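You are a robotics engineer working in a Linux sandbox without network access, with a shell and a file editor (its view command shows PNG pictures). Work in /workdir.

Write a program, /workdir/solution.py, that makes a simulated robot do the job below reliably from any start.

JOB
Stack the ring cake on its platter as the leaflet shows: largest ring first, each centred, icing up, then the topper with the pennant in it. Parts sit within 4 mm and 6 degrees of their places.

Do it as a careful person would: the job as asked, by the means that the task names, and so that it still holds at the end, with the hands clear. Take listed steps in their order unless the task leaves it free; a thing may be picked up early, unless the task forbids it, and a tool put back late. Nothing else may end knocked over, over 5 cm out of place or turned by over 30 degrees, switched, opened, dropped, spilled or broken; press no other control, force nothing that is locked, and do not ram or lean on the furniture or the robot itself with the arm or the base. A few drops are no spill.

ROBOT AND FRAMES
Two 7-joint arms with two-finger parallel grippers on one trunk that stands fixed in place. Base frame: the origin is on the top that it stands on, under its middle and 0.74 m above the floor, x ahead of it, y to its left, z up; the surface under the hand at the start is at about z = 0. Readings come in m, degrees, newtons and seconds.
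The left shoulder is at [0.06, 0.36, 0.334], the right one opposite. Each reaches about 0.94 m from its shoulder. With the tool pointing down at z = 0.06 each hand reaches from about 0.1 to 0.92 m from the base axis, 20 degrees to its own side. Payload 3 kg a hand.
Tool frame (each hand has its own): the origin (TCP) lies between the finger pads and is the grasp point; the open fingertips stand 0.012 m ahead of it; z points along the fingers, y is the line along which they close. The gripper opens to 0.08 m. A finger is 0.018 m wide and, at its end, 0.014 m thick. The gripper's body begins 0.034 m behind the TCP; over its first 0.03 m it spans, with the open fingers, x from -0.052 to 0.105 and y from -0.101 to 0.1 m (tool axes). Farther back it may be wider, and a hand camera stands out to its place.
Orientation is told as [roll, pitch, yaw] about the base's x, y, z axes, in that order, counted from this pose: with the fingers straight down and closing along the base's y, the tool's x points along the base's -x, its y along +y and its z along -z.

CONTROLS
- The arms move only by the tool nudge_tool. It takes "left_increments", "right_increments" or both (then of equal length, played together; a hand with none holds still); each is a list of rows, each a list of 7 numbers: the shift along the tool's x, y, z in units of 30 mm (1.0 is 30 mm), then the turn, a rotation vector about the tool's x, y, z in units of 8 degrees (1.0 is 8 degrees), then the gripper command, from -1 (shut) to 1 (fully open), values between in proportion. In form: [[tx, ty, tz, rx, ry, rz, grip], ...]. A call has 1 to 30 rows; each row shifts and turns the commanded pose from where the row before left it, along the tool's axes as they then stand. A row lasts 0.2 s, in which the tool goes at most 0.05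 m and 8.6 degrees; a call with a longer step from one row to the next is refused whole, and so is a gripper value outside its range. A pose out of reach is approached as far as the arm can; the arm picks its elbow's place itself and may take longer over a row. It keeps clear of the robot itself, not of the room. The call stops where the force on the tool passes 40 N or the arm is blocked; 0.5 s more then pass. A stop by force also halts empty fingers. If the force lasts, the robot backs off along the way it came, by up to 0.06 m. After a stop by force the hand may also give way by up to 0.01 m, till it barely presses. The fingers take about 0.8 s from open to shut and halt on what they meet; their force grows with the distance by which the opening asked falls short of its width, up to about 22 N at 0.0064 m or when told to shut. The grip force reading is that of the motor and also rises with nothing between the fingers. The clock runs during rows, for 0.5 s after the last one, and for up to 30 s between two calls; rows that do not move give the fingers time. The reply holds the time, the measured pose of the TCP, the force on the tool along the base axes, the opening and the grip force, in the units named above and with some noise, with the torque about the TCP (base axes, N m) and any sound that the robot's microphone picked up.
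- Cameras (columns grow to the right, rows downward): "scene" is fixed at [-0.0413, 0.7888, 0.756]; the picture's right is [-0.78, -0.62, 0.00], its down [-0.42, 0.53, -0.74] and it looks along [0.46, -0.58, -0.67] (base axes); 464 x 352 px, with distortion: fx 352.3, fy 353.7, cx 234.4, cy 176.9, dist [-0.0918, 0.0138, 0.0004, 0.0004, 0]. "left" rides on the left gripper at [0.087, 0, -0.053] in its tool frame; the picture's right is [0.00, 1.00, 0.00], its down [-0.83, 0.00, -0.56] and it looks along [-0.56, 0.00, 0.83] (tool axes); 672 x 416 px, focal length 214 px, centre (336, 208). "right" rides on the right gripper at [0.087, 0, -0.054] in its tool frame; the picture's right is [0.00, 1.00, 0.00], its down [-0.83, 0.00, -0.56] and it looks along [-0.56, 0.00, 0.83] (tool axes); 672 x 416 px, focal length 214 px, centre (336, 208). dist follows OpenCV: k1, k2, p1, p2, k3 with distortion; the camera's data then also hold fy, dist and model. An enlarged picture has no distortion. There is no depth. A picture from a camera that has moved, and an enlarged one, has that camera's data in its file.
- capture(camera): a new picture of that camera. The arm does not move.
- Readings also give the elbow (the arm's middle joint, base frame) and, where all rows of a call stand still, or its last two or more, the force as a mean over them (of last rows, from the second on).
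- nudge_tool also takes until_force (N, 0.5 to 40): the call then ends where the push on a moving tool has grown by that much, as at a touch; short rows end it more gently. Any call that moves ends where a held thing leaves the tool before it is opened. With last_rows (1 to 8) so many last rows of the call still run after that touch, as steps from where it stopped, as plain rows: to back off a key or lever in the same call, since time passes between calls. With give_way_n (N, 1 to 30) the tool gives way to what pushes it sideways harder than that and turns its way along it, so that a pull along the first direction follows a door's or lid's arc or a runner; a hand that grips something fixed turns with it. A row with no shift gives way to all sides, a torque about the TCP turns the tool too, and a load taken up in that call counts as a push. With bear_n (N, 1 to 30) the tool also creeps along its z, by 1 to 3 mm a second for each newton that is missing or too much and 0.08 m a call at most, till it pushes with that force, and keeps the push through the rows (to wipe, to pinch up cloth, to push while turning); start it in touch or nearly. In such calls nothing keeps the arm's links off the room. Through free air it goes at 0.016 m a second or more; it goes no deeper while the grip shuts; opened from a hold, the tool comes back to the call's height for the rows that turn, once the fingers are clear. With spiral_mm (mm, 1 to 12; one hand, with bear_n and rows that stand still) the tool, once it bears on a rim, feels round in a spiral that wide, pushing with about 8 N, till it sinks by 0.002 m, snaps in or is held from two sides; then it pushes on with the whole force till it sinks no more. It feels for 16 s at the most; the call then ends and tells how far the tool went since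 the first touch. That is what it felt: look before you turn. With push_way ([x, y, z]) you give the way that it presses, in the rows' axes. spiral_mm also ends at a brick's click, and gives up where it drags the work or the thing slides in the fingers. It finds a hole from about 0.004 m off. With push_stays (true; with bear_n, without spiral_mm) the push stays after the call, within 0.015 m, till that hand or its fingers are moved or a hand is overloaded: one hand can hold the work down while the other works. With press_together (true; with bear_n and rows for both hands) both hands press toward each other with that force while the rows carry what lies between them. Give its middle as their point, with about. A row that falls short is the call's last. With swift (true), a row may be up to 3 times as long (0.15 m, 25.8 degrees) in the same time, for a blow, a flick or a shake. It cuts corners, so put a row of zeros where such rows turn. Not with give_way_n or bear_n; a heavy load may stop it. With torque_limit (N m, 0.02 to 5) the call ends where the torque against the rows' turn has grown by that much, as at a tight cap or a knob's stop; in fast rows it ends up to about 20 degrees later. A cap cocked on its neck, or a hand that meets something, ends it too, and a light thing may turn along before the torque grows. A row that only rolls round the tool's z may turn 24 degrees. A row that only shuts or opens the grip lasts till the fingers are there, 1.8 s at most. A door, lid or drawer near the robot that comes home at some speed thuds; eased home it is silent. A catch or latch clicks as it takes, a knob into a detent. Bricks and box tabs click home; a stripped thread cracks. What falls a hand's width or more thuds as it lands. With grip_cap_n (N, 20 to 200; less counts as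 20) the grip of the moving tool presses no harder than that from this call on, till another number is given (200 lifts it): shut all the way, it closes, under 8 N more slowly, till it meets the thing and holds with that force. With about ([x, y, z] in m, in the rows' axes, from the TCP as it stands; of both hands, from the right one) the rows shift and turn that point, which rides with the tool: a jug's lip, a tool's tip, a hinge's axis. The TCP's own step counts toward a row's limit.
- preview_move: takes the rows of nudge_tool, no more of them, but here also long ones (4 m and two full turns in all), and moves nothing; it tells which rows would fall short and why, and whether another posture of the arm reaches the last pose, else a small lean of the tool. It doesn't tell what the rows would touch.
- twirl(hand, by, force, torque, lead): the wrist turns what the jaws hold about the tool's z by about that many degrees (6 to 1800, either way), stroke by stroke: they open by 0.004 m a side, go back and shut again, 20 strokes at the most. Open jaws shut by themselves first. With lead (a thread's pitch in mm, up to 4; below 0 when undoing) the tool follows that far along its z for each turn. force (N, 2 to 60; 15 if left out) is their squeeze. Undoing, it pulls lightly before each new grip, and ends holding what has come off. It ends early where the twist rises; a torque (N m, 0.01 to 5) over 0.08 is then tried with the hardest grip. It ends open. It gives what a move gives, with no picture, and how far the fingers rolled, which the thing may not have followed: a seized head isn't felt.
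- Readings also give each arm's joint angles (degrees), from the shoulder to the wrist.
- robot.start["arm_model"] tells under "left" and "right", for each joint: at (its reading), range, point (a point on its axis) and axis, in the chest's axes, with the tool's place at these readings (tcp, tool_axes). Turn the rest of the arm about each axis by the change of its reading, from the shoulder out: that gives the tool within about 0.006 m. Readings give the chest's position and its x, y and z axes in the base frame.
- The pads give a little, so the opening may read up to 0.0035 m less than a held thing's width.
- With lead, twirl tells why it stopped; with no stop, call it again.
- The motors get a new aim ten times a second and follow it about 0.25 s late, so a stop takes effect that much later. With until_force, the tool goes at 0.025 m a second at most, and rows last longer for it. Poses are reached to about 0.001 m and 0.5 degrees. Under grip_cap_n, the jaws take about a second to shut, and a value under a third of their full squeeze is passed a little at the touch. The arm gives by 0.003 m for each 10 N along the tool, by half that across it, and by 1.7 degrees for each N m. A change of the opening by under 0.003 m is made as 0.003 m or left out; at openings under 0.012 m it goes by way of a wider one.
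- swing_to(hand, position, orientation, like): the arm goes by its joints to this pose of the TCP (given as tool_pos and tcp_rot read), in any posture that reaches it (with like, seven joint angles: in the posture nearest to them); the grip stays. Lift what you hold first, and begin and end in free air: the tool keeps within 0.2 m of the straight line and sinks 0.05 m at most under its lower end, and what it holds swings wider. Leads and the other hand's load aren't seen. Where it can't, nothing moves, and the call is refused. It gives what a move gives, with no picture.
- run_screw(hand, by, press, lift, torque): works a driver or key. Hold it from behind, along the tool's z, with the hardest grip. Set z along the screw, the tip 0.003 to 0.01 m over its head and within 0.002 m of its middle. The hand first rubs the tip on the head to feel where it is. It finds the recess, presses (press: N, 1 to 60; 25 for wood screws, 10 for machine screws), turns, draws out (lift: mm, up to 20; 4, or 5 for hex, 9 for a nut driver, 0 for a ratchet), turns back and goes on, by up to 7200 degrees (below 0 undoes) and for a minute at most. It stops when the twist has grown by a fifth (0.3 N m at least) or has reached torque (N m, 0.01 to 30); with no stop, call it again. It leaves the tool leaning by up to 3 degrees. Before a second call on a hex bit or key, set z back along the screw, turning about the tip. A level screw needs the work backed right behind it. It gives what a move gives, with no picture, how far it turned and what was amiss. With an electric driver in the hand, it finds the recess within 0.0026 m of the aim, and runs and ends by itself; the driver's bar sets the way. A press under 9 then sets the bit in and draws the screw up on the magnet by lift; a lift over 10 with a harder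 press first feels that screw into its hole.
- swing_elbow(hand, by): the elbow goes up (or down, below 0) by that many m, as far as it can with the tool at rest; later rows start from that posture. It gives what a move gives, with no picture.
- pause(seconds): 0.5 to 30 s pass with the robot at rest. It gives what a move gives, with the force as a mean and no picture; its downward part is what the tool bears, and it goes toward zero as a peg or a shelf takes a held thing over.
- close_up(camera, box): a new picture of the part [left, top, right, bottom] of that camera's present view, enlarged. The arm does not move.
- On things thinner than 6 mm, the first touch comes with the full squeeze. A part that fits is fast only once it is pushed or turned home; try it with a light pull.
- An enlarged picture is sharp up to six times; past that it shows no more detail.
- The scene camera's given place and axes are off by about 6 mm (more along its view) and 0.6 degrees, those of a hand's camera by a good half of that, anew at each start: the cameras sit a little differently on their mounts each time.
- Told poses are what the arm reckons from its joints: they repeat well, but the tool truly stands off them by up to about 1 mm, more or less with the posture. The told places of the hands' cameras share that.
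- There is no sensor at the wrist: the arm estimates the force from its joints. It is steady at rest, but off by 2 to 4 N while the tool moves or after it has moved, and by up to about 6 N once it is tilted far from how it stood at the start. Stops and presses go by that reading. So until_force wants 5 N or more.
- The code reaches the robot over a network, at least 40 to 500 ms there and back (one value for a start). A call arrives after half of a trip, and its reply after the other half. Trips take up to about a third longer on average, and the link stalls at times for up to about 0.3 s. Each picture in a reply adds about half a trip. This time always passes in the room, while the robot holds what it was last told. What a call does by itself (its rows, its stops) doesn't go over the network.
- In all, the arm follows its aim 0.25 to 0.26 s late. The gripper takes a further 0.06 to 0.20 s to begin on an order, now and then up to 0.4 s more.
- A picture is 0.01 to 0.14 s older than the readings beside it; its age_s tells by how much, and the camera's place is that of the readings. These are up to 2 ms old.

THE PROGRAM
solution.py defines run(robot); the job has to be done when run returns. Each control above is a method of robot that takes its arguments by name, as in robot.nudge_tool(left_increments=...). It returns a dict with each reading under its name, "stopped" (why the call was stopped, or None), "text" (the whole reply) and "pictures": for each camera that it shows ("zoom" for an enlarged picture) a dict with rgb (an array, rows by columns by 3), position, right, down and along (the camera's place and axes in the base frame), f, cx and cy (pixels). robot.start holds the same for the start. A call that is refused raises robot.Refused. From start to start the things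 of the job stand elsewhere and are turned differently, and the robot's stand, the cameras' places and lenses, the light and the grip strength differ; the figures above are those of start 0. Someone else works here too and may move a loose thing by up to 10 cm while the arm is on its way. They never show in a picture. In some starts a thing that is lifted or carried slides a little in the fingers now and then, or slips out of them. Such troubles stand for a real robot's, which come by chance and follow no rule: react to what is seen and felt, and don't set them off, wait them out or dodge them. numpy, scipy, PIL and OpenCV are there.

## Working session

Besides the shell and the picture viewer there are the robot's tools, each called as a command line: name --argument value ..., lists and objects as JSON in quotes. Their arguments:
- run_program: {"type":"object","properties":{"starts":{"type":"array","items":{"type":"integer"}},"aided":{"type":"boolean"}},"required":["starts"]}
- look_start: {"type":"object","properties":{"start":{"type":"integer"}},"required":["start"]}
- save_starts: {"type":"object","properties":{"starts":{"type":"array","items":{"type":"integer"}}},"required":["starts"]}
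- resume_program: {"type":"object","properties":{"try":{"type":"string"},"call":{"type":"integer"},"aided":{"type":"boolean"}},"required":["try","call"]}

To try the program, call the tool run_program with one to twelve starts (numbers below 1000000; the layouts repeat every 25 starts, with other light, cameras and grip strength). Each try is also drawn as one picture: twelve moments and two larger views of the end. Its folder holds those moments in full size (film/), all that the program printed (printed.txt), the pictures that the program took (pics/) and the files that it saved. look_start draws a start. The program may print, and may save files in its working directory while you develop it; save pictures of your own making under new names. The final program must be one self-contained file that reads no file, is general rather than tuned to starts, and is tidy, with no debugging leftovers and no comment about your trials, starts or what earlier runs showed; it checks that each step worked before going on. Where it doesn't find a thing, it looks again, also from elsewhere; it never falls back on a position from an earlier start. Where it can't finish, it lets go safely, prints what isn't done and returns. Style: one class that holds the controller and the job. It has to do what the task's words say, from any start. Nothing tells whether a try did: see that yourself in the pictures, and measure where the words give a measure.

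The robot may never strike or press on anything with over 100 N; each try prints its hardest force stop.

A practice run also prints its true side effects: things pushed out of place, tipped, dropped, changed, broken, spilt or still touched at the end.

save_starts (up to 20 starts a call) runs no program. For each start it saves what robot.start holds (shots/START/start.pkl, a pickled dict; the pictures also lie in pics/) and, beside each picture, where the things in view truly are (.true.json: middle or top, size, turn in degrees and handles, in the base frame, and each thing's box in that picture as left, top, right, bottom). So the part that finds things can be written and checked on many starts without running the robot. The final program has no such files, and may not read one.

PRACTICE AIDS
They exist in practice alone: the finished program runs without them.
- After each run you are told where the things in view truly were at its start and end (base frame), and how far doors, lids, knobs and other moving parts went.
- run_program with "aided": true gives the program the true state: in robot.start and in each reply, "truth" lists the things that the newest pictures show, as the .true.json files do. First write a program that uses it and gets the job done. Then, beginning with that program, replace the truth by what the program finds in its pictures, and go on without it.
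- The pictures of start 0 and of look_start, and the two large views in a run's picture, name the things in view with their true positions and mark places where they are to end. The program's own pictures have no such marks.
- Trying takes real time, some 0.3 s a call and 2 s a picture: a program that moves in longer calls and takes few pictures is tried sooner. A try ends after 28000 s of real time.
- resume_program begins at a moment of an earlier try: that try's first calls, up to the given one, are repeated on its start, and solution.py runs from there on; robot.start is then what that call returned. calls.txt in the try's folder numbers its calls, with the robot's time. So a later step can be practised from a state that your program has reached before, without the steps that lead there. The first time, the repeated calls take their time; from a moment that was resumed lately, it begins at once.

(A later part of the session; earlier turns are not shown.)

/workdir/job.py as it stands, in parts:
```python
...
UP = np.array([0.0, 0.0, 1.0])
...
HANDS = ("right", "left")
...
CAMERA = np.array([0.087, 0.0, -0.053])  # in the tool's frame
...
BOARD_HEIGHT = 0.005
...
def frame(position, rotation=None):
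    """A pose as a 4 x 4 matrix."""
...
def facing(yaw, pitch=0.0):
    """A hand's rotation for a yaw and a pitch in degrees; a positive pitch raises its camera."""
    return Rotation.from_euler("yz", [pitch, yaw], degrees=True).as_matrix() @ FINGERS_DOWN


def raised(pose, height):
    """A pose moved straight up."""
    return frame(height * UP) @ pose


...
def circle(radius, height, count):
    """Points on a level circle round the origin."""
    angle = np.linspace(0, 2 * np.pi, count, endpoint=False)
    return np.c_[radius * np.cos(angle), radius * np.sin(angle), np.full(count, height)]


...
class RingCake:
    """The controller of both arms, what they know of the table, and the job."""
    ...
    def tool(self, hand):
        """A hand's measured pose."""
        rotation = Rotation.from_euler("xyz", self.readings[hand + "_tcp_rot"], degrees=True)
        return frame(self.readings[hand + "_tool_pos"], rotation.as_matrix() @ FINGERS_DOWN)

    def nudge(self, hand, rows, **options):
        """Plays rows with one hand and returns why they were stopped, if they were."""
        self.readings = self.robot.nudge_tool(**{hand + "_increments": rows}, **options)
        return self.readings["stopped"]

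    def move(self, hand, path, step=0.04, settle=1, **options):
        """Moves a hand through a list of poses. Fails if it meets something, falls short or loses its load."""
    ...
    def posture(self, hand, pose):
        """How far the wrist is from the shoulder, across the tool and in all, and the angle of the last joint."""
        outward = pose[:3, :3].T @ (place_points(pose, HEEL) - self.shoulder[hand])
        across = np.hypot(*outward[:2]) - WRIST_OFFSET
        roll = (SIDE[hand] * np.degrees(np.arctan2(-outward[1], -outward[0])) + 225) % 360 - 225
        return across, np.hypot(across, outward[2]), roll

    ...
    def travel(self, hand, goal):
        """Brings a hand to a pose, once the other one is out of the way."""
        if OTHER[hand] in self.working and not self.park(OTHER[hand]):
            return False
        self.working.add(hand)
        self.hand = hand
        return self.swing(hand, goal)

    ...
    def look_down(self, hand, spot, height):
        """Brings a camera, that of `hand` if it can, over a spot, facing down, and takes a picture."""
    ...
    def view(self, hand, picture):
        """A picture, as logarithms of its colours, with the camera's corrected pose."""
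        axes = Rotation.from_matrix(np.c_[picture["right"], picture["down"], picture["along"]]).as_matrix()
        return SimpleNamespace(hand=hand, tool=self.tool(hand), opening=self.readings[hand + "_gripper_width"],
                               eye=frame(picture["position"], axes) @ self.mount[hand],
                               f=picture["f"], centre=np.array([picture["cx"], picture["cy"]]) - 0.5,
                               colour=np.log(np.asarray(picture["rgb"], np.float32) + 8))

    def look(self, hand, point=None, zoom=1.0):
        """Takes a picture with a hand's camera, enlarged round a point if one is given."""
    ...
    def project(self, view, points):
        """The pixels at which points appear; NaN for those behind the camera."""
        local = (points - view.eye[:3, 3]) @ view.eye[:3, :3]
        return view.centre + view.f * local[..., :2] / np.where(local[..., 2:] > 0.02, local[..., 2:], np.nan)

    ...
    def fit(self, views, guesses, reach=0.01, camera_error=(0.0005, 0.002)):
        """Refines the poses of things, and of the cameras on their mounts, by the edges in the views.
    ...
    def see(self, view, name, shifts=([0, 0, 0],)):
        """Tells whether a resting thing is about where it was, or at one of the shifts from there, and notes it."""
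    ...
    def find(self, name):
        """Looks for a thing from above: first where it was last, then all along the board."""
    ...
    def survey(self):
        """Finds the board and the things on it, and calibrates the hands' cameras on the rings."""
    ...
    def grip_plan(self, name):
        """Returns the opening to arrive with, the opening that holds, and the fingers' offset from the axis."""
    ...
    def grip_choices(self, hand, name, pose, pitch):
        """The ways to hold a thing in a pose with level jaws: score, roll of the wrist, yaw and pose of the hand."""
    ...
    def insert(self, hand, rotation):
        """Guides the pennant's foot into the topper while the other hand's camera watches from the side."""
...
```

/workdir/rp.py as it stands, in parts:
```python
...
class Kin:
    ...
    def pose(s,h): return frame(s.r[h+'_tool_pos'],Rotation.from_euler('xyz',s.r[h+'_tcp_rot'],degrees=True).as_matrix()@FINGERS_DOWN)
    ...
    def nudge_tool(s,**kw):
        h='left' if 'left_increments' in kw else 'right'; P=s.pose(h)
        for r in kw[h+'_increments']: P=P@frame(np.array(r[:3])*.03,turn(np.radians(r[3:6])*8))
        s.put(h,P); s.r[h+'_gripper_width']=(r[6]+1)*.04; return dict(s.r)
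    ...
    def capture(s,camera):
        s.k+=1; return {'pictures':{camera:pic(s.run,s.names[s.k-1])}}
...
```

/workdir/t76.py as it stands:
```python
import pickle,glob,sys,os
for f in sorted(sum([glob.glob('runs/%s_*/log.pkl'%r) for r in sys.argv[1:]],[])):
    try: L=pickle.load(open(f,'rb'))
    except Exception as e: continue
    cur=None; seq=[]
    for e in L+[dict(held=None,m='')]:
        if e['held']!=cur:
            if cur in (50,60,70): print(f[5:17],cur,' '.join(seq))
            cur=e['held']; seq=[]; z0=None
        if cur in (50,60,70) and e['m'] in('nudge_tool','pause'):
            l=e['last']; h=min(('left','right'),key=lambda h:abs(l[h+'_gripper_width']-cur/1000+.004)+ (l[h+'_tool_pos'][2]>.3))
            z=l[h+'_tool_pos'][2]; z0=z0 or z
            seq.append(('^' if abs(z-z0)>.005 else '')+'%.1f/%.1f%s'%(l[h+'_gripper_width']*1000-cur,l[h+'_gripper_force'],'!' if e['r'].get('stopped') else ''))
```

```bash
cd /workdir && cat > solution.py <<'EOF'
def run(robot):
    hand, hold = "right", 0.045
    print(robot.start["right_tool_pos"], robot.start["right_gripper_width"], robot.start["time"])
    asked = hold
    def ask(w):
        r = robot.nudge_tool(right_increments=[[0.0] * 6 + [w / 0.04 - 1]] * 2)
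        print("ask", w, r["right_gripper_width"], r["right_gripper_force"], (r["stopped"] or "")[:50], r["time"])
        return r
    for _ in range(5):
        r = ask(asked)
        w, f = r["right_gripper_width"], r["right_gripper_force"]
        if abs(w - hold) < 0.0022 and f > 0.6 and not r["stopped"]:
            asked = w
    r = robot.preview_move(right_increments=[[0.0] * 6 + [asked / 0.04 - 1]])
    print({k: v for k, v in r.items() if k != "pictures"})
    for k in range(4):
        ask(0.068)
        ask(0.045)
        out = []
        for _ in range(20):
            r = robot.capture(camera="scene")
            out.append("%.1f:%s/%s" % (r["time"] % 100, r.get("right_gripper_width"), r.get("right_gripper_force")))
        print(*out)
    ask(0.068)
    robot.nudge_tool(right_increments=[[0, 0, -0.5, 0, 0, 0, 0.068 / 0.04 - 1]] * 2)
EOF
```

```text
(no output)
```

resume_program --try "074_start261" --call 365

```text
start 261: the program crashed; ended at 487 s after 9 calls; force stops 0; side effects: cake ring is still touched; picture: runs/080_start261/film.png
truly, at the start (base frame, m): almond cake ring middle [0.44, -0.255, 0.012], turned -90.0 degrees; almond cake ring middle [0.445, -0.075, 0.012], turned -90.0 degrees; almond cake ring middle [0.45, 0.445, 0.012], turned -90.0 degrees; almond cake ring middle [0.285, 0.005, 0.012], turned -90.0 degrees; almond cake ring middle [0.31, 0.385, 0.012], turned -90.0 degrees; almond cake ring middle [0.295, -0.14, 0.012], turned -90.0 degrees; almond cake ring middle [0.29, -0.275, 0.012], turned -90.0 degrees; almond cake ring middle [0.47, 0.07, 0.012], turned -90.0 degrees; almond cake ring middle [0.465, 0.31, 0.012], turned -90.0 degrees; almond cake ring middle [0.33, 0.498, 0.012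], turned -90.0 degrees; almond cake ring middle [0.44, -0.255, 0.012], turned -90.0 degrees; striped cake topper middle [0.485, 0.225, 0.029], turned -90.0 degrees; cake pennant middle [0.485, 0.14, 0.046], turned -90.0 degrees; ring cake leaflet middle [0.63, 0.095, 0.133], turned -90.0 degrees; pastry board middle [0.36, 0.095, 0.013], turned -90.0 degrees; cake platter middle [0.3, 0.2, 0.015], turned -90.0 degrees
truly, at the end (base frame, m): almond cake ring middle [0.299, 0.2, 0.032], turned -30.0 degrees; almond cake ring middle [0.3, 0.2, 0.045], turned -46.0 degrees; almond cake ring middle [0.299, 0.2, 0.058], turned -121.0 degrees; almond cake ring middle [0.301, 0.2, 0.071], turned -76.0 degrees; almond cake ring middle [0.3, 0.2, 0.084], turned -120.0 degrees; almond cake ring middle [0.3, 0.201, 0.097], turned -75.0 degrees; almond cake ring middle [0.299, 0.201, 0.11], turned -61.0 degrees; almond cake ring middle [0.3, 0.201, 0.123], turned -76.0 degrees; almond cake ring middle [0.3, 0.2, 0.136], turned -121.0 degrees; almond cake ring middle [0.299, 0.2, 0.149], turned -136.0 degrees; almond cake ring middle [0.44, -0.255, 0.012], turned -90.0 degrees; striped cake topper middle [0.485, 0.225, 0.029], turned -90.0 degrees; cake pennant middle [0.485, 0.14, 0.046], turned -90.0 degrees; washing trug middle [0.36, -0.427, 0.035], turned -90.0 degrees; yellow t-shirt middle [0.356, -0.425, 0.045], its own corners (two of the hem, then the upper outer ends) [[0.354, -0.488, 0.007], [0.351, -0.436, 0.006], [0.452, -0.369, 0.006], [0.273, -0.474, 0.006]], the middle of its top edge [0.38, -0.372, 0.021], 16% lying open; pastry board middle [0.36, 0.095, 0.013], turned -90.0 degrees
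[0.4404, -0.2533, 0.0204] 0.0682 477.8
ask 0.045 0.0428 4.5 stopped in row 2 (right hand): the held thing left 479.4
ask 0.045 0.0448 0.0  481.1
ask 0.045 0.0452 0.9  482.1
ask 0.0452 0.0452 1.5  483.1
ask 0.0452 0.0452 0.9  484.1
{'stopped': None, 'text': 'every row is in reach', 'every row is in reach': ''}
ask 0.068 0.0682 0.0  485.6
ask 0.045 0.0446 1.2 stopped in row 2 (right hand): the held thing left 487.1
Traceback (most recent call last):
  File "solution.py", line 22, in run
    out.append("%.1f:%s/%s" % (r["time"] % 100, r.get("right_gripper_width"), r.get("right_gripper_force")))
                               ~^^^^^^^^
KeyError: 'time'
```

```bash
cd /workdir && cp job.py solution.py
```

```text
(no output)
```

```bash
cd /workdir && for f in job_old.py job_v1.py job_v2.py job_v3.py job_v4.py job_v5.py job_v6.py job_v7.py job_v8.py job_v9.py job_v10.py; do echo "$f: $(grep -E 'name / 1000 \+ 0.018|size / 1000 -|name / 1000 -' $f | head -2 | tr -s ' ' | tr '\n' ';')"; done; python3 t76.py 072 073 | cut -c1-200 | head -50; cat dev.py | head -120
```

```text
job_old.py: 
job_v1.py:  return min(0.08, name / 1000 + 0.018), name / 1000 - 0.005, 0.0;
job_v2.py:  return min(0.08, name / 1000 + 0.018), name / 1000 - 0.005, 0.0;
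job_v3.py:  return min(0.08, name / 1000 + 0.018), name / 1000 - 0.005, 0.0;
job_v4.py:  return min(0.08, name / 1000 + 0.018), name / 1000 - 0.005, 0.0;
job_v5.py:  return min(0.08, name / 1000 + 0.018), name / 1000 - 0.005, 0.0;
job_v6.py:  return min(0.08, name / 1000 + 0.018), name / 1000 - 0.005, 0.0;
job_v7.py:  return min(0.08, name / 1000 + 0.018), name / 1000 - 0.005, 0.0;
job_v8.py:  return min(0.08, name / 1000 + 0.018), name / 1000 - 0.005, 0.0;
job_v9.py:  return min(0.08, name / 1000 + 0.018), name / 1000 - 0.005, 0.0;
job_v10.py:  return min(0.08, name / 1000 + 0.018), name / 1000 - 0.005, 0.0;
072_start246 70 -4.8/2.0! -4.8/1.4 -4.8/1.4 ^-5.2/1.6 ^-5.2/0.5 ^-5.2/0.9 ^10.0/0.1 ^10.0/0.2
072_start246 60 -4.4/1.9 -4.4/1.8 ^-4.8/2.2 ^-4.4/1.7 ^-4.8/1.4 ^18.4/0.0 ^18.4/0.0
072_start246 50 -4.8/2.4 -4.8/2.1 ^-4.8/1.3 ^-4.8/1.6 ^-4.8/1.4 ^18.4/0.1 ^18.4/0.1
072_start249 70 -4.7/1.5 -4.7/1.4 ^-4.7/1.3 ^-4.7/1.2 ^-4.7/1.2 ^10.0/0.0 ^10.0/0.2
072_start249 60 -4.3/1.9 -4.5/1.2 ^-4.5/1.8 ^-4.5/1.1 ^-4.5/1.5 ^17.4/0.0 ^17.4/0.0
072_start249 50 -4.6/2.2 -4.7/1.5 ^-4.7/1.8 ^-4.7/1.3 ^-4.7/1.0 ^18.3/0.0 ^18.3/0.0
072_start250 70 -5.0/1.6! -5.0/1.2 -4.8/2.2! -5.0/1.1 -4.6/3.0 ^-5.0/0.8 ^-5.0/1.0 ^-5.0/1.5 ^10.0/0.0 ^10.0/0.1
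072_start250 60 -4.7/1.4 -4.7/1.9 ^-4.7/0.7 ^-4.7/0.9 ^-4.7/1.2 ^18.3/0.1 ^18.3/0.1
072_start250 50 -4.8/1.6 -4.8/1.5 ^-4.8/1.4 ^-4.8/1.5 ^-4.8/1.1 ^18.2/0.0 ^18.2/0.1
072_start251 70 -4.7/2.1! -5.0/1.7 -4.7/2.8 ^-4.7/3.0 ^-5.0/2.2! ^-5.0/2.0 ^-5.0/1.0 ^10.0/0.1 ^10.0/0.1
072_start251 60 -4.5/1.5 -4.5/1.3 ^-4.5/1.4 ^-4.5/1.7 ^-4.5/1.6 ^18.5/0.1 ^18.5/0.0
072_start251 50 -4.5/1.6 -4.8/2.0 ^-4.8/1.8 ^-4.8/1.0 ^-4.5/2.1 ^18.5/0.0 ^18.5/0.0
072_start253 70 -5.0/1.0! -5.0/1.5 -5.0/1.8 ^-5.0/1.2 ^-5.0/0.7 ^-5.0/1.6 ^10.0/0.0 ^10.0/0.1
072_start253 60 -4.6/1.8 -4.6/1.1 ^-4.6/1.7 ^-4.6/1.3 ^-4.6/1.6 ^18.3/0.1 ^18.3/0.1
072_start253 50 -4.6/2.7 -4.6/2.3 ^-4.6/2.1 ^-4.6/1.0 ^-4.6/2.0 ^18.4/0.0 ^18.4/0.1
072_start254 70 -4.5/2.9! -4.7/2.4 -5.0/1.5 ^-5.0/1.4 ^-5.0/1.2 ^-5.0/1.1 ^9.9/0.1 ^9.9/0.0
072_start254 60 -7.0/2.7! -4.3/2.6 -5.0/1.1 ^-4.8/1.5 ^-4.8/1.1 ^-4.8/1.1 ^18.0/0.1 ^18.0/0.1
072_start254 50 -12.1/11.0! -4.6/2.6 -4.4/4.1 ^-4.2/3.6 ^-4.4/3.4 ^-4.4/3.5 ^17.7/0.2 ^17.7/0.1
072_start256 70 -6.8/2.7! -5.6/2.3 -5.9/1.8 ^-5.9/2.1 ^-5.9/1.5 ^-5.9/1.9 ^10.0/0.0 ^10.0/0.0
072_start256 60 -6.6/3.7! -10.1/13.5 -4.6/0.0 -4.6/0.1 -4.0/3.4 -5.2/2.5 -5.2/1.7 -5.2/1.9 ^-5.2/1.3 ^-5.2/1.8 ^-5.2/1.5 ^17.7/0.1 ^17.7/0.1
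072_start256 50 -6.5/3.0! -6.5/2.5 -6.5/2.7 -6.5/2.8 ^-6.5/2.0 ^-6.5/2.3 ^-6.5/2.9 ^18.4/0.1 ^18.4/0.1
072_start257 70 -4.2/1.9 -4.2/1.4 -4.5/1.5 ^-4.2/1.9 ^-4.5/1.2 ^-4.5/1.1 ^10.0/0.0 ^10.0/0.0
072_start257 60 -4.7/1.8 -5.0/1.7! -5.0/1.9 -5.0/1.9 ^-5.0/1.5 ^-5.0/1.4 ^-5.0/1.9 ^18.0/0.0 ^18.0/0.0
072_start257 50 -4.0/3.0 -4.0/2.2 -4.0/2.1 ^-4.5/1.8 ^-4.5/1.9 ^-4.5/1.3 ^17.5/0.1 ^17.5/0.1
073_start246 70 -4.8/1.1 -5.2/1.7! -5.2/1.5 -5.2/1.1 ^-5.2/1.3 ^-5.2/1.9 ^-5.2/1.5 ^10.0/0.0 ^10.0/0.0
073_start246 60 -4.4/2.1 -4.4/2.2 ^-4.8/1.2 ^-4.8/1.7 ^-4.4/1.8 ^18.4/0.0 ^18.4/0.1
073_start246 50 -4.8/2.0 -4.8/2.1 ^-4.8/1.9 ^-4.8/1.8 ^-4.8/1.9 ^18.0/0.1 ^18.0/0.1
073_start247 70 -4.7/2.1 -4.7/1.8 ^-4.7/1.2 ^-4.7/1.0 ^-4.7/1.4 ^10.1/0.1 ^10.1/0.0
073_start247 60 -4.6/1.7 -4.6/1.8 ^-4.6/1.6 ^-4.6/2.1 ^-4.6/1.3 ^18.5/0.1 ^18.5/0.1
073_start247 50 -4.5/2.3 -4.5/1.8 ^-4.5/1.9 ^-4.5/2.5 ^-4.5/2.2 ^18.4/0.0 ^18.4/0.1
073_start248 70 -7.7/3.9! -3.6/6.5 -4.7/1.2 -4.7/1.4 -4.7/1.3 ^-4.7/1.1 ^-4.7/1.3 ^-4.7/1.0 ^10.0/0.2 ^10.0/0.0
073_start248 60 -4.6/1.5 -4.6/1.8 ^-4.6/2.0 ^-4.6/1.4 ^-4.6/1.5 ^18.3/0.0 ^18.3/0.1
073_start248 50 -5.1/0.8! -5.1/1.5 -5.1/1.6 ^-5.1/1.5 ^-5.1/1.4 ^-5.1/1.6 ^17.9/0.1 ^17.9/0.1
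073_start249 70 -4.7/1.4 -4.7/1.4 ^-4.9/0.6! ^-4.9/1.4 ^-4.9/1.3 ^-4.9/1.1 ^10.0/0.0 ^10.0/0.1
073_start249 60 -4.3/1.3 -4.5/1.3 ^-4.5/1.1 ^-4.5/1.8 ^-4.5/1.5 ^18.6/0.1 ^18.6/0.2
073_start249 50 -4.6/2.3 -4.6/1.5 ^-4.6/2.0 ^-4.6/1.7 ^-4.6/1.6 ^18.5/0.1 ^18.5/0.1
073_start251 70 -4.7/2.6 -4.5/2.7 ^-5.0/1.0! ^-5.0/1.2 ^-5.0/1.7 ^-5.0/0.8 ^10.0/0.1 ^10.0/0.1
073_start251 60 -4.5/1.8 -4.5/1.5 ^-4.5/1.5 ^-4.5/1.2 ^-4.5/1.5 ^18.5/0.0 ^18.5/0.1
073_start251 50 -4.5/2.7! -4.8/2.2 -4.5/2.0 ^-4.8/1.7 ^-4.8/1.4 ^-4.8/1.6 ^18.3/0.0 ^18.3/0.1
073_start252 70 -4.7/1.0 -4.7/1.0 ^-4.7/1.9 ^-4.7/2.0 ^-4.7/1.4 ^9.9/0.1 ^9.9/0.0
073_start252 60 -4.6/1.7 -4.6/1.9 ^-4.6/1.9 ^-4.6/1.4 ^-4.6/1.6 ^18.5/0.0 ^18.5/0.0
073_start252 50 -4.8/2.3 -4.8/2.4 ^-4.8/2.1 ^-4.8/2.3 ^-4.8/1.9 ^18.2/0.0 ^18.2/0.1
073_start255 70 -4.5/2.2 -4.5/2.3 ^-4.7/1.7 ^-4.7/1.6 ^-4.6/2.8 ^10.0/0.1 ^10.0/0.2
073_start255 60 -4.6/1.0 -4.6/1.2 ^-4.6/1.3 ^-4.6/1.4 ^-4.6/0.9 ^18.4/0.0 ^18.4/0.1
073_start255 50 -4.9/1.6 -4.9/2.1! -4.9/1.4 -4.9/2.1 ^-4.9/1.7 ^-5.0/1.7 ^-4.9/1.0 ^18.2/0.0 ^18.2/0.0
073_start257 70 -4.2/1.3 -4.2/1.7 -4.5/1.6 ^-4.0/2.3 ^-4.2/1.3 ^-4.5/2.1 ^9.5/0.1 ^9.5/0.0
073_start257 60 -4.5/1.6 -4.7/1.3 ^-4.7/0.9 ^-4.7/1.9 ^-4.7/1.3 ^18.3/0.0 ^18.3/0.0
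073_start257 50 -4.5/1.8 -4.5/1.9 ^-4.5/2.3 ^-4.5/2.2 ^-4.5/1.9 ^18.5/0.0 ^18.5/0.1
import sys,pickle,time; sys.path.insert(0,'/workdir')
from job import *
def key(t):
    k=t['name'].split()[-1]
    return k
class Spy:
    """logs every call; keeps the truth"""
    def __init__(s,robot):
        s.r=robot; s.start=robot.start; s.Refused=robot.Refused; s.log=[]; s.T={}; s.tag=''; s.held=None; s.time=0; s.last=robot.start; s.upd('start',robot.start,{})
    def upd(s,m,r,kw):
        if 'time' in r: s.time=r['time']; s.last=r
        for t in r.get('truth',[]):
            k=key(t)
            if k=='ring': k=int(round(max(t['size'])*100)*10)
            if k in s.T and k!=s.held and k not in('t-shirt',) and np.linalg.norm(np.subtract(t['centre'],s.T[k]['centre']))>.0025: print('   MOVED',k,s.T[k]['centre'],t['centre'],'tilt',t.get('tilt'),m,s.time,'L',s.last['left_tool_pos'],'R',s.last['right_tool_pos'])
            s.T[k]=t
        if r.get('stopped') or r.get('heard') or 'out of reach' in r.get('text',''): print('   !',s.time,m,str(r.get('stopped'))[:110],r.get('heard'),[l[:200] for l in r.get('text','').split('\n') if 'out of reach' in l][:1] or '')
        s.log.append(dict(m=m,hand=kw.get('camera'),tag=s.tag,r={k:v for k,v in r.items() if k not in('text','truth','pictures')},pictures=r.get('pictures'),T=dict(s.T),held=s.held,last={k:v for k,v in s.last.items() if k.startswith(('left','right','time'))}))
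    def __getattr__(s,m):
        f=getattr(s.r,m)
        def call(**kw):
            try: r=f(**kw)
            except s.Refused as e: print('   REFUSED',m,kw if m=='swing_to' else '',e); raise
            s.upd(m,r,kw); return r
        return call

def true(T,k):
    t=T[k]; c=np.array(t['centre'],float); f,tp=t['foot_top_z']
    if k in RINGS: c[2]-=.0066
    elif k=='platter': c[2]=tp
    elif k=='topper': c[2]=tp-.031
    else: c+=[0,.0185,0]; c[2]=f
    return frame(c)
mm=lambda v:','.join('%.1f'%x for x in np.asarray(v)*1000)
brief=lambda t:t and '%s tilt %s yaw %s'%(t['centre'],t['tilt'],t['yaw'])
class Dev(RingCake):
    """the real program, with a log of what it believes against the truth"""
    inject={}; at=None; count=None; rng=None; lifted=False
    def err(s,k,pose):
        if k not in s.robot.T: return '?'
        if s.robot.T[k]['tilt']>8 or pose[2,2]<.99: return 'FALLEN mid %s tilt %.0f head %.0f | %s'%(place_points(pose,np.array({'topper':[0,0,.0105],'pennant':[0,-.0185,.0425]}.get(k,[0,0,.0065]))).round(3).tolist(),np.degrees(np.arccos(min(1,pose[2,2]))),np.degrees(np.arctan2(pose[1,2],pose[0,2])),brief(s.robot.T[k]))
        return mm((pose-true(s.robot.T,k))[:3,3])
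    def look(s,hand,point=None,zoom=1.0):
        s.robot.tag=' '.join([sys._getframe(2 if sys._getframe(1).f_code.co_name in('<listcomp>','look_down') else 1).f_code.co_name,str(getattr(s,'now',''))]); v=super().look(hand,point,zoom); s.robot.log[-1]['state']=dict(things=dict(s.things),stack=list(s.stack),held=dict(s.held),mount=dict(s.mount),board=s.board,fixtures=s.fixtures,opening=dict(s.opening),working=set(s.working)); s.robot.tag=''; return v
    def nudge(s,h,rows,**o):
        if s.count is not None and s.held[h] and 'until_force' not in o:
            if s.count<len(rows):
                rows=[list(r) for r in rows[:s.count+1]]+[[0.]*7]; s.count=None; g=rows[0][6]
                for r in rows[-2:]: r[6]=min(1,g+.5)
                super().nudge(h,rows); print('   INJECT',s.held[h][0],s.readings[h+'_tool_pos'],'call',len(s.robot.log)-1); super().nudge(h,[[0.]*6+[g]]*2); return 'the held thing left the tool'
            s.count-=len(rows)
        return super().nudge(h,rows,**o)
    def pick(s,h,name,grip):
        s.count=None; ok=super().pick(h,name,grip)
        if ok and s.inject.get(name,0)>s.rng.random(): s.count=int(s.rng.integers(0,17)) if s.at is None else s.at; s.inject={**s.inject,name:s.inject[name]/4}
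        return ok
    def fit(s,*a,**k):
        r=super().fit(*a,**k); s.share=r[1]; s.best=max(getattr(s,'best',0),min(r[1].values())); return r
    def survey(s):
        ok=super().survey(); print('survey',ok,s.board.round(3).tolist(),s.robot.time,' '.join('%s:%s'%(k,s.err(k,p)) for k,p in s.things.items())); return ok
    def enlarge(s,view,name):
        v,p=super().enlarge(view,name); w=s.sample(v,place_points(p,circle(mid_radius(name)+.0048,.0115,720))[None])@WARM; print('   ZOOM',name,'%.2f'%s.share[name],s.err(name,p),'icing %.2f'%np.mean(w<.7*np.nanmedian(w))); return v,p
    def hole_is_clear(s,view,name,pose):
        radii = np.r_[mid_radius(name), (name / 2000 - RING_WALL) * np.linspace(0.3, 0.85, 8)]; g=np.exp(s.sample(view,np.stack([place_points(pose, circle(radius, RING_HEIGHT / 2, 90)) for radius in radii])))@WARM
        ok=super().hole_is_clear(view,name,pose); print('   HOLE',name,'%.2f'%(np.nanpercentile(g[1:],92)/np.nanmedian(g[0])),'' if ok else 'FAIL'); return ok
    def browning(s,name,upper):
        r=super().browning(name,upper); s.sp=getattr(s,'sp',[])[-1:]+[r]; return r
    def find_turn(s,name):
        super().find_turn(name); yaw=lambda k:np.degrees(np.arctan2(s.things[k][1,0],s.things[k][0,0])); T=s.robot.T
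        if any(x is None for x in s.sp): print('   TURN',name,'FAIL',[x is None for x in s.sp]); return
        m=180*np.fft.irfft(np.sum(s.sp[1]*s.sp[0].conj(),0),360); i=m.argmax(); far=np.abs((np.arange(360)-i+180)%360-180)>15; mir=180*np.fft.irfft(np.sum(s.sp[1]*s.sp[0],0),360)
        print('   TURN',name,'%.2f/%.2f mirror %.2f'%(m[i],m[far].max(),mir.max()),'rel %.0f'%(yaw(name)-yaw(name+10)),'true',T[name]['yaw']-T[name+10]['yaw'],'err %.0f'%((yaw(name)-yaw(name+10)-T[name]['yaw']+T[name+10]['yaw']+180)%360-180))
    def plan_detour(s,name): return s.plan(name,True)
    def plan(s,name,detour=False):
        s.now=name; r=super().plan_detour(name) if detour else super().plan(name)
        f=lambda T:(T[:3,3].round(3).tolist(),round(np.degrees(np.arctan2(-T[0,1],T[1,1]))),round(np.degrees(np.arccos(min(1,-T[2,2])))))
        print('DETOUR' if detour else 'PLAN',name,r and (r[0],f(s.things[name]@r[1]),f(r[2])),s.robot.time,len(s.robot.log)-1); return r
    def see(s,view,name,*a):
        s.best=0; ok=super().see(view,name,*a); print('   see',name,'%.2f'%s.best,s.err(name,s.things[name]),'' if ok else 'FAIL'); return ok
    def spot(s,name,views,ways=None):
        s.best=0; ok=super().spot(name,views,ways)
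        if len(views)<4 or not ok: print('   SPOT',name,ok,'%.2f'%s.best,s.err(name,s.things[name]) if ok else brief(s.robot.T.get(name)),len(s.robot.log)-1)
        return ok
    def take_hold(s,h,name):
        s.robot.held=name; ok=super().take_hold(h,name); print('   grip',round(s.opening[h],4),s.readings[h+'_gripper_width'],s.readings[h+'_gripper_force'],'z',s.readings[h+'_tool_pos'][2],'' if ok else 'FAIL'); return ok
    def let_go(s,h,name):
        s.count=None; super().let_go(h,name); s.robot.held=None
    def lower(s,h,path,step=.002):
        r=super().lower(h,path,step)
        if r>.0005: print('   SHORT',mm([r]),s.readings[h+'_wrist_force'])
        return r
    def see_held(s,h):
        s.best=0; name,old=s.held[h]; r=super().see_held(h)
        print('   held',name,'%.2f'%s.best,'UNSEEN %s'%brief(s.robot.T.get(name)) if r is None else 'd %s err %s tilt %.1f/%s'%(mm(s.tool(h)[:3,:3]@(r-old)[:3,3]),s.err(name,s.tool(h)@r),np.degrees(np.arccos(min(1,(s.tool(h)@r)[2,2]))),s.robot.T[name]['tilt']),s.readings[h+'_gripper_width'],s.readings[h+'_gripper_force']); return r
    def check_hold(s,h):
        name=s.held[h][0]; ok=super().check_hold(h)
        if not ok: print('   LOST',name,s.readings[h+'_tool_pos'],s.robot.time)
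        return ok
    def sight_pennant(s,h,g):
        s.best=0; r=super().sight_pennant(h,g); print('   sight %.2f'%s.best,'FAIL' if r is None else (mm(r[:3,3]-place_points(s.things['topper'],.031*UP)),np.degrees(r[:2,2]).round(1).tolist(),s.err('topper',s.things['topper']),'yaw %.0f'%(np.degrees(np.arctan2(r[1,0],r[0,0]))-90),s.robot.T['pennant']['yaw'],s.robot.T['pennant']['tilt'])); return r
    def plan_sweep(s,name):
        r=super().plan_sweep(name); print('SWEEP',name,r and (r[0],r[1][:3,3].round(3).tolist(),r[2].round(3).tolist(),r[1][:3,2].round(2).tolist()),len(s.robot.log)-1); return r
    skip=()
    def attempt(s,name):
        if name not in s.skip: super().attempt(name)
    def check(s,name):
        if name in s.skip: s.skip.remove(name); return True
        ok=super().check(name); T=s.robot.T; print('   check',name,'' if ok else 'FAIL',name in s.things and mm((s.things[name]-s.seat(name))[:3,3]),'true',mm((true(T,name)-true(T,'platter'))[:3,3]),T[name]['tilt'],s.robot.time); return ok
def resumed(spy,cases):
    import os,crop; here=os.getcwd(); os.chdir('/workdir')
    for run,i,name in cases:
        if abs(crop.LOG(run)[i]['last']['time']-spy.start['time'])<2: break
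    else: print('NO CASE',spy.start['time'])
    L,j0,v=crop.restore(run,i); os.chdir(here); j=Dev.__new__(Dev); j.__dict__.update(j0.__dict__); j.robot=spy; spy.T={**L[i]['T'],**spy.T}
    j.readings={**L[i]['last'],**spy.start}; spy.last=j.readings; j.aim={h:j.tool(h) for h in HANDS}; j.hand=v.hand; j.working=set(HANDS); j.skip=list(PARTS[:PARTS.index(name)])
    j.home=dict(next(e for e in L if 'state' in e and e['tag'].startswith('pick'))['state']['things']); j.survey=lambda:(j.check(name),True)[1]; return j
def run(robot,inject={},cases=None):
    sys.stdout=open('out.txt','w',buffering=1); spy=Spy(robot); j=resumed(spy,cases) if cases else Dev(spy); j.inject=inject; j.rng=np.random.default_rng(1 if cases else int(np.asarray(robot.start['pictures']['scene']['rgb']).sum()))
    try: j.run()
    except Exception:
```

```bash
cd /workdir && sed -n 330,470p solution.py; grep -n "def " solution.py | sed -n 40,90p
```

```text
        return np.vstack([self.fixtures, *things])

    def hand_boxes(self, opening, load=None, slide=0.0):
        """The centres and half sizes of boxes that fill the hand and its load, in the tool's frame."""
        spans = [(-0.02, 0.02, -0.102, 0.102, -0.11, -0.034), (-0.055, 0.03, -0.018, 0.018, -0.11, -0.05),
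                 (0.02, 0.118, -0.016, 0.016, -0.1, -0.048), (-0.05, 0.05, -0.05, 0.093, -0.3, -0.11)]
        for side in (1, -1):
            for half, faces, back, front in ((0.009, (0, 0.014), -0.008, TIP_AHEAD),
                                             (0.0105, (0.003, 0.021), -0.02, -0.008),
                                             (0.0105, (0.003, 0.026), -0.034, -0.02)):
                spans.append((-half, half, *sorted(side * (opening / 2 + face) for face in faces), back, front))
        spans = np.array(spans)
        centres, halves = (spans[:, ::2] + spans[:, 1::2]) / 2, (spans[:, 1::2] - spans[:, ::2]) / 2
        if load:
            shape = self.shape(load[0])[::2]
            centres = np.vstack([centres, place_points(load[1], shape[:, :3]) + slide / 2 * UP])
            halves = np.vstack([halves, 0.8 * shape[:, 3:] + slide / 2 * UP])
        return centres, halves

    def clearance(self, pose, boxes, balls):
        """The smallest gap between the boxes of a hand in a pose and the balls, up to 0.05 m."""
        local = (balls[:, :3] - pose[:3, 3]) @ pose[:3, :3]
        near = (np.abs(local[:, :2]).max(1) < 0.18) & (local[:, 2] < 0.14)
        outside = np.abs(local[near, None] - boxes[0]) - boxes[1]
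        gaps = np.linalg.norm(np.maximum(outside, 0), axis=2) + np.minimum(outside.max(2), 0) - balls[near, 3:]
        return gaps.min(initial=0.05)

    def travel(self, hand, goal):
        """Brings a hand to a pose, once the other one is out of the way."""
        if OTHER[hand] in self.working and not self.park(OTHER[hand]):
            return False
        self.working.add(hand)
        self.hand = hand
        return self.swing(hand, goal)

    def swing(self, hand, goal, split=True):
        """Brings a hand to a pose by its joints, high above everything."""
        start, above = (raised(pose, max(0, SWING_HEIGHT + 0.1 * sideways(pose) - pose[2, 3]))
                        for pose in (self.aim[hand], goal))
        self.move(hand, [start], step=0.048, settle=0)
        if self.aim[hand][2, 3] < start[2, 3] - 0.04:
            return False
        heel = place_points(above, HEEL) - self.shoulder[hand]
        wrist = (100, 60, -140) if sideways(goal) else (0, 60, self.posture(hand, above)[2])
        like = np.r_[-SIDE[hand] * np.degrees(np.arctan2(heel[1], heel[0])), 0, 0, 120, wrist]
        angles = Rotation.from_matrix(above[:3, :3] @ FINGERS_DOWN).as_euler("xyz", degrees=True)
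        try:
            self.readings = self.robot.swing_to(hand=hand, position=above[:3, 3].tolist(),
                                                orientation=angles.tolist(), like=like.tolist())
        except self.robot.Refused:
            if split and (sideways(start) or sideways(goal)):  # the wrist makes a long turn in two parts
                halfway = frame(start[:3, 3], facing(-90 * SIDE[hand]))
                return self.swing(hand, halfway, split=False) and self.swing(hand, goal, split=False)
            return not sideways(goal) and self.cross(hand, goal)
        self.aim[hand] = self.tool(hand) if self.readings["stopped"] else above
        return not self.readings["stopped"] and self.move(hand, [goal], step=0.048)

    def cross(self, hand, goal):
        """Brings a hand to a pose by a low arc that keeps it and its load clear of all things."""
        start, load, base = self.aim[hand], self.held[hand], self.shoulder[hand]
        ends = np.array([start[:3, 3], goal[:3, 3]]) - base
        swing = np.radians(SIDE[hand] * (self.posture(hand, goal)[2] - self.posture(hand, start)[2]))
        swing += np.diff(np.arctan2(ends[:, 1], ends[:, 0]))[0]
        lean = Rotation.from_matrix((turn(swing * UP) @ start[:3, :3]).T @ goal[:3, :3]).as_rotvec()
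        step = 0.028 if load else 0.04
        count = int(max(np.linalg.norm((ends[1] - ends[0])[:2]) / step,
                        np.degrees(np.hypot(swing, np.linalg.norm(lean))) / 7.5)) + 1
        nearest = min(0.34, *np.hypot(ends[:, 0], ends[:, 1]))
        boxes = self.hand_boxes(self.opening[hand], load, 0 if not load or load[0] in RINGS else SLIDE)
        balls = self.obstacles(load and load[0])
        margin, floor = (0.016, 0.028) if load else (0.025, 0.05)
        path = []
        for part in np.linspace(0, 1, count + 1):
            point = ends[0] + part * (ends[1] - ends[0])
            point[:2] *= max(1, nearest / np.hypot(*point[:2]))
            pose = frame(base + point, turn(part * swing * UP) @ start[:3, :3] @ turn(part * lean))
            if load:
                pose[2, 3] = min(start[2, 3], goal[2, 3])
            lowest = (place_points(pose, boxes[0])[:, 2] - boxes[1] @ np.abs(pose[2, :3])).min()
            pose[2, 3] += max(0, BOARD_HEIGHT + floor - lowest)
            while (self.clearance(pose, boxes, balls) < margin or self.grazes_cake(hand, pose)) and pose[2, 3] < 0.4:
                pose[2, 3] += 0.005
            path.append(pose)
        heights = np.array([pose[2, 3] for pose in path])
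        heights = np.max([heights, np.r_[heights[1:], 0], np.r_[0, heights[:-1]]], axis=0)
        heights = np.minimum(np.maximum.accumulate(heights), np.maximum.accumulate(heights[::-1])[::-1])
        for pose, height in zip(path, heights):
            pose[2, 3] = height
        return self.move(hand, path + [goal], step=0.04 if load else 0.048)

    def park(self, hand):
        """Puts a hand out of the way, beside its shoulder."""
        parked = self.swing(hand, frame(self.shoulder[hand] + [0.13, 0.35 * SIDE[hand], 0.02], facing(30 * SIDE[hand])))
        if parked:
            self.working.discard(hand)
        return parked

    def look_down(self, hand, spot, height):
        """Brings a camera, that of `hand` if it can, over a spot, facing down, and takes a picture."""
        balls, rotations = self.obstacles(), [facing(yaw, 20) for yaw in range(0, 360, 15)]
        over = [frame(np.r_[spot[:2], height] - rotation @ CAMERA, rotation) for rotation in rotations]
        for hand in (hand, OTHER[hand]):
            boxes, roll = self.hand_boxes(self.opening[hand]), self.posture(hand, self.aim[hand])[2]
            poses = [pose for pose in over if self.ease(hand, pose) > 0 and self.clearance(pose, boxes, balls) > 0.025]
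            poses.sort(key=lambda pose: abs(self.posture(hand, pose)[2] - roll) / 180 - self.ease(hand, pose))
            if poses and not self.held[hand] and self.travel(hand, poses[0]):
                return self.look(hand)
        return None

    # ------------------------------------------------------------------ vision

    def view(self, hand, picture):
        """A picture, as logarithms of its colours, with the camera's corrected pose."""
        axes = Rotation.from_matrix(np.c_[picture["right"], picture["down"], picture["along"]]).as_matrix()
        return SimpleNamespace(hand=hand, tool=self.tool(hand), opening=self.readings[hand + "_gripper_width"],
                               eye=frame(picture["position"], axes) @ self.mount[hand],
                               f=picture["f"], centre=np.array([picture["cx"], picture["cy"]]) - 0.5,
                               colour=np.log(np.asarray(picture["rgb"], np.float32) + 8))

    def look(self, hand, point=None, zoom=1.0):
        """Takes a picture with a hand's camera, enlarged round a point if one is given."""
        if point is None:
            return self.view(hand, self.robot.capture(camera=hand)["pictures"][hand])
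        camera = self.camera[hand]
        size = np.array(camera.colour.shape[1::-1])
        pixel = self.project(camera, place_points(camera.tool @ np.linalg.inv(self.tool(hand)), point))
        half = size / zoom / 2
        pixel = np.clip(np.nan_to_num(pixel), half, size - half)
        box = [*(pixel - half).tolist(), *(pixel + half).tolist()]
        return self.view(hand, self.robot.close_up(camera=hand, box=box)["pictures"]["zoom"])

    def project(self, view, points):
        """The pixels at which points appear; NaN for those behind the camera."""
        local = (points - view.eye[:3, 3]) @ view.eye[:3, :3]
        return view.centre + view.f * local[..., :2] / np.where(local[..., 2:] > 0.02, local[..., 2:], np.nan)

    def sample(self, view, points):
        """The colours seen at a table of points, freed of the camera's colour cast; NaN outside the picture."""
        if not points.size:
            return points
        pixels = np.nan_to_num(self.project(view, points), nan=-9).clip(-9, 9000).astype(np.float32)
441:    def view(self, hand, picture):
449:    def look(self, hand, point=None, zoom=1.0):
461:    def project(self, view, points):
466:    def sample(self, view, points):
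473:    def outline(self, name, pose, eye):
507:    def hidden(self, view, points, balls):
520:    def edges(self, view, name, pose, reach, balls):
551:    def fit(self, views, guesses, reach=0.01, camera_error=(0.0005, 0.002)):
593:    def screens(self, name, poses):
603:    def flag_share(self, views, poses):
613:    def follow_flag(self, views, pose):
619:    def probes(self, name, stance):
648:    def ground(self, height):
653:    def search(self, name, views, stances):
681:    def find_board(self, views):
699:    def stances(self, name):
712:    def spot(self, name, views, ways=None):
730:    def note(self, name, pose):
738:    def see(self, view, name, shifts=([0, 0, 0],)):
754:    def find(self, name):
770:    def enlarge(self, view, name):
776:    def shows_icing(self, view, name, pose):
781:    def hole_is_clear(self, view, name, pose):
788:    def browning(self, name, upper):
804:    def find_turn(self, name):
812:    def survey(self):
849:    def seat(self, name):
860:    def off_centre(self, pose):
864:    def grip_plan(self, name):
877:    def grasp(self, name, yaw, pitch):
888:    def wide_enough(self, name, grip):
895:    def grip_choices(self, hand, name, pose, pitch):
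911:    def plan(self, name):
936:    def plan_detour(self, name):
971:    def openness(self, own, others):
980:    def plan_sweep(self, name):
1023:    def pinch(self, hand, hold):
1039:    def take_hold(self, hand, name):
1051:    def let_go(self, hand, name):
1061:    def lower(self, hand, path, step=0.002):
1066:    def see_held(self, hand):
1087:    def check_hold(self, hand):
1099:    def pick(self, hand, name, grip):
1135:    def set_down(self, hand, release):
1143:    def sweep(self, hand, start, stroke):
1152:    def over_seat(self, hand, rotation, gap):
1158:    def carry(self, hand, rotation):
1175:    def put(self, hand, rotation):
1186:    def sight_pennant(self, hand, guesses):
1200:    def insert(self, hand, rotation):
1235:    def see_seated(self, name):
```

```bash
cd /workdir && cat > dev5.py <<'EOF'
import sys; sys.path.insert(0,'/workdir')
from job import *
def oval(j,view,pose,size):
    c=pose[:3,3]+.0065*UP; r0=size/2000-.0168
    for it in range(4):
        a=np.linspace(0,2*np.pi,180,endpoint=False); r=np.arange(r0-.004,r0+.004,.00004)
        X=c+np.stack([np.outer(np.cos(a),r),np.outer(np.sin(a),r),np.zeros((180,len(r)))],-1)
        u=j.project(view,X).astype('f4'); g=cv2.GaussianBlur(np.ascontiguousarray(view.colour[...,0]),(0,0),1.)
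        P=cv2.remap(g,u[...,0],u[...,1],cv2.INTER_LINEAR)
        D=P[:,8:]-P[:,:-8]; rr=r[4:-4][D.argmax(1)]*1000
        A=np.c_[np.ones(180),np.cos(a),np.sin(a),np.cos(2*a),np.sin(2*a)]; wt=np.ones(180)
        for _ in range(10):
            x=np.linalg.lstsq(A*wt[:,None],rr*wt,rcond=None)[0]; e=rr-A@x; wt=1/np.sqrt(1+(e/.08)**2)
        c[:2]+=x[1:3]/1000
    return 2*np.hypot(x[3],x[4])/x[0]*100,np.median(abs(e))
def run(robot,size,plan):
    out=open('out.txt','w',buffering=1); j=RingCake(robot); assert j.survey()
    rng=np.random.default_rng(int(np.asarray(robot.start['pictures']['scene']['rgb']).sum()))
    hand=max(HANDS,key=lambda h:sum(c[0] for c in j.grip_choices(h,size,j.things[size],0)))
    def rd(): return '%.1f/%.1f%s'%(j.readings[hand+'_gripper_width']*1000-size,j.readings[hand+'_gripper_force'],'!' if j.readings['stopped'] else '')
    def ask(ws):
        j.opening[hand]=(size+ws[-1])/1000
        if j.nudge(hand,[[0.]*6+[min(1,(size+w)/40-1)] for w in ws]): j.aim[hand]=j.tool(hand)
        return rd()
    def measure(first=False):
        spot=j.things[size][:3,3]
        if first: v=j.look_down(hand,spot,.205); j.see(v,size); assert j.hand==hand
        else:
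            yaw=np.degrees(np.arctan2(-j.aim[hand][0,1],j.aim[hand][1,1])); R=facing(yaw,20)
            j.move(hand,[raised(j.aim[hand],.04),frame(np.r_[spot[:2],.19]-R@CAMERA,R)],settle=2)
        v=j.look(hand,spot+.0065*UP,4)
        fits=[j.fit([v],{size:(frame(d)@j.things[size],(.004,.0003,.002))},.008) for d in np.vstack([[0,0,0],circle(.008,0,6)])]
        best=max(fits,key=lambda f:f[1][size])
        if best[1][size]<.6:
            v=j.look_down(hand,spot,.205); j.see(v,size) or j.find(size); return measure(True)
        j.things[size]=frame([*best[0][size][:2,3],BOARD_HEIGHT])
        return '%.1f(%.2f)'%oval(j,v,j.things[size],size)
    print('start',hand,measure(True),file=out); first=True
    for name,calls,n in plan:
        for k in range(n):
            roll=j.posture(hand,j.aim[hand])[2]
            ch=sorted(j.grip_choices(hand,size,j.things[size],0),key=lambda c:-c[0]+abs(c[1]-roll)/200+rng.random()*.6)
            if not ch: print('nochoice',file=out); return
            g=frame(rng.normal(0,[.0005,.0005,.0003]))@ch[0][3]; j.opening[hand]=j.grip_plan(size)[0]
            (j.travel(hand,raised(g,.04)) and j.move(hand,[g],step=.01,settle=2)) if first else j.move(hand,[raised(g,.04),raised(g,.02),raised(g,.01),g],settle=2); first=False
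            s=calls(j,hand,ask) if callable(calls) else [ask(c) for c in calls]
            s.append('|')
            for path in ([raised(g,.012),raised(g,.024),raised(g,.03)],[frame([-.028,0,.05])@g,frame([-.056,0,.07])@g,frame([-.028,0,.05])@g,raised(g,.03),raised(g,.015),raised(g,.005),raised(g,.001)]):
                j.move(hand,path); s.append(rd()); 
                if j.readings['stopped']: j.move(hand,path[-1:],step=.01); s.append(rd())
            ask([18,18])
            print(name,ch[0][2],*s,'OVAL',measure(),file=out)
    j.move(hand,[raised(j.aim[hand],.05)])
EOF
cat > solution.py <<'EOF'
import sys; sys.path.insert(0,"/workdir")
import dev5
def run(robot):
    dev5.run(robot,50,[('s2.7',[[.5,.5],[-2.7]*2,[-2.7]*2],5),('d2.7',[[-2.7]*2]*2,5),('s3.6',[[-.4,-.4],[-3.6]*2,[-3.6]*2],5),('d3.6',[[-3.6]*2]*2,5),('d5',[[-5]*2]*2,4)])
EOF
```

```text
(no output)
```

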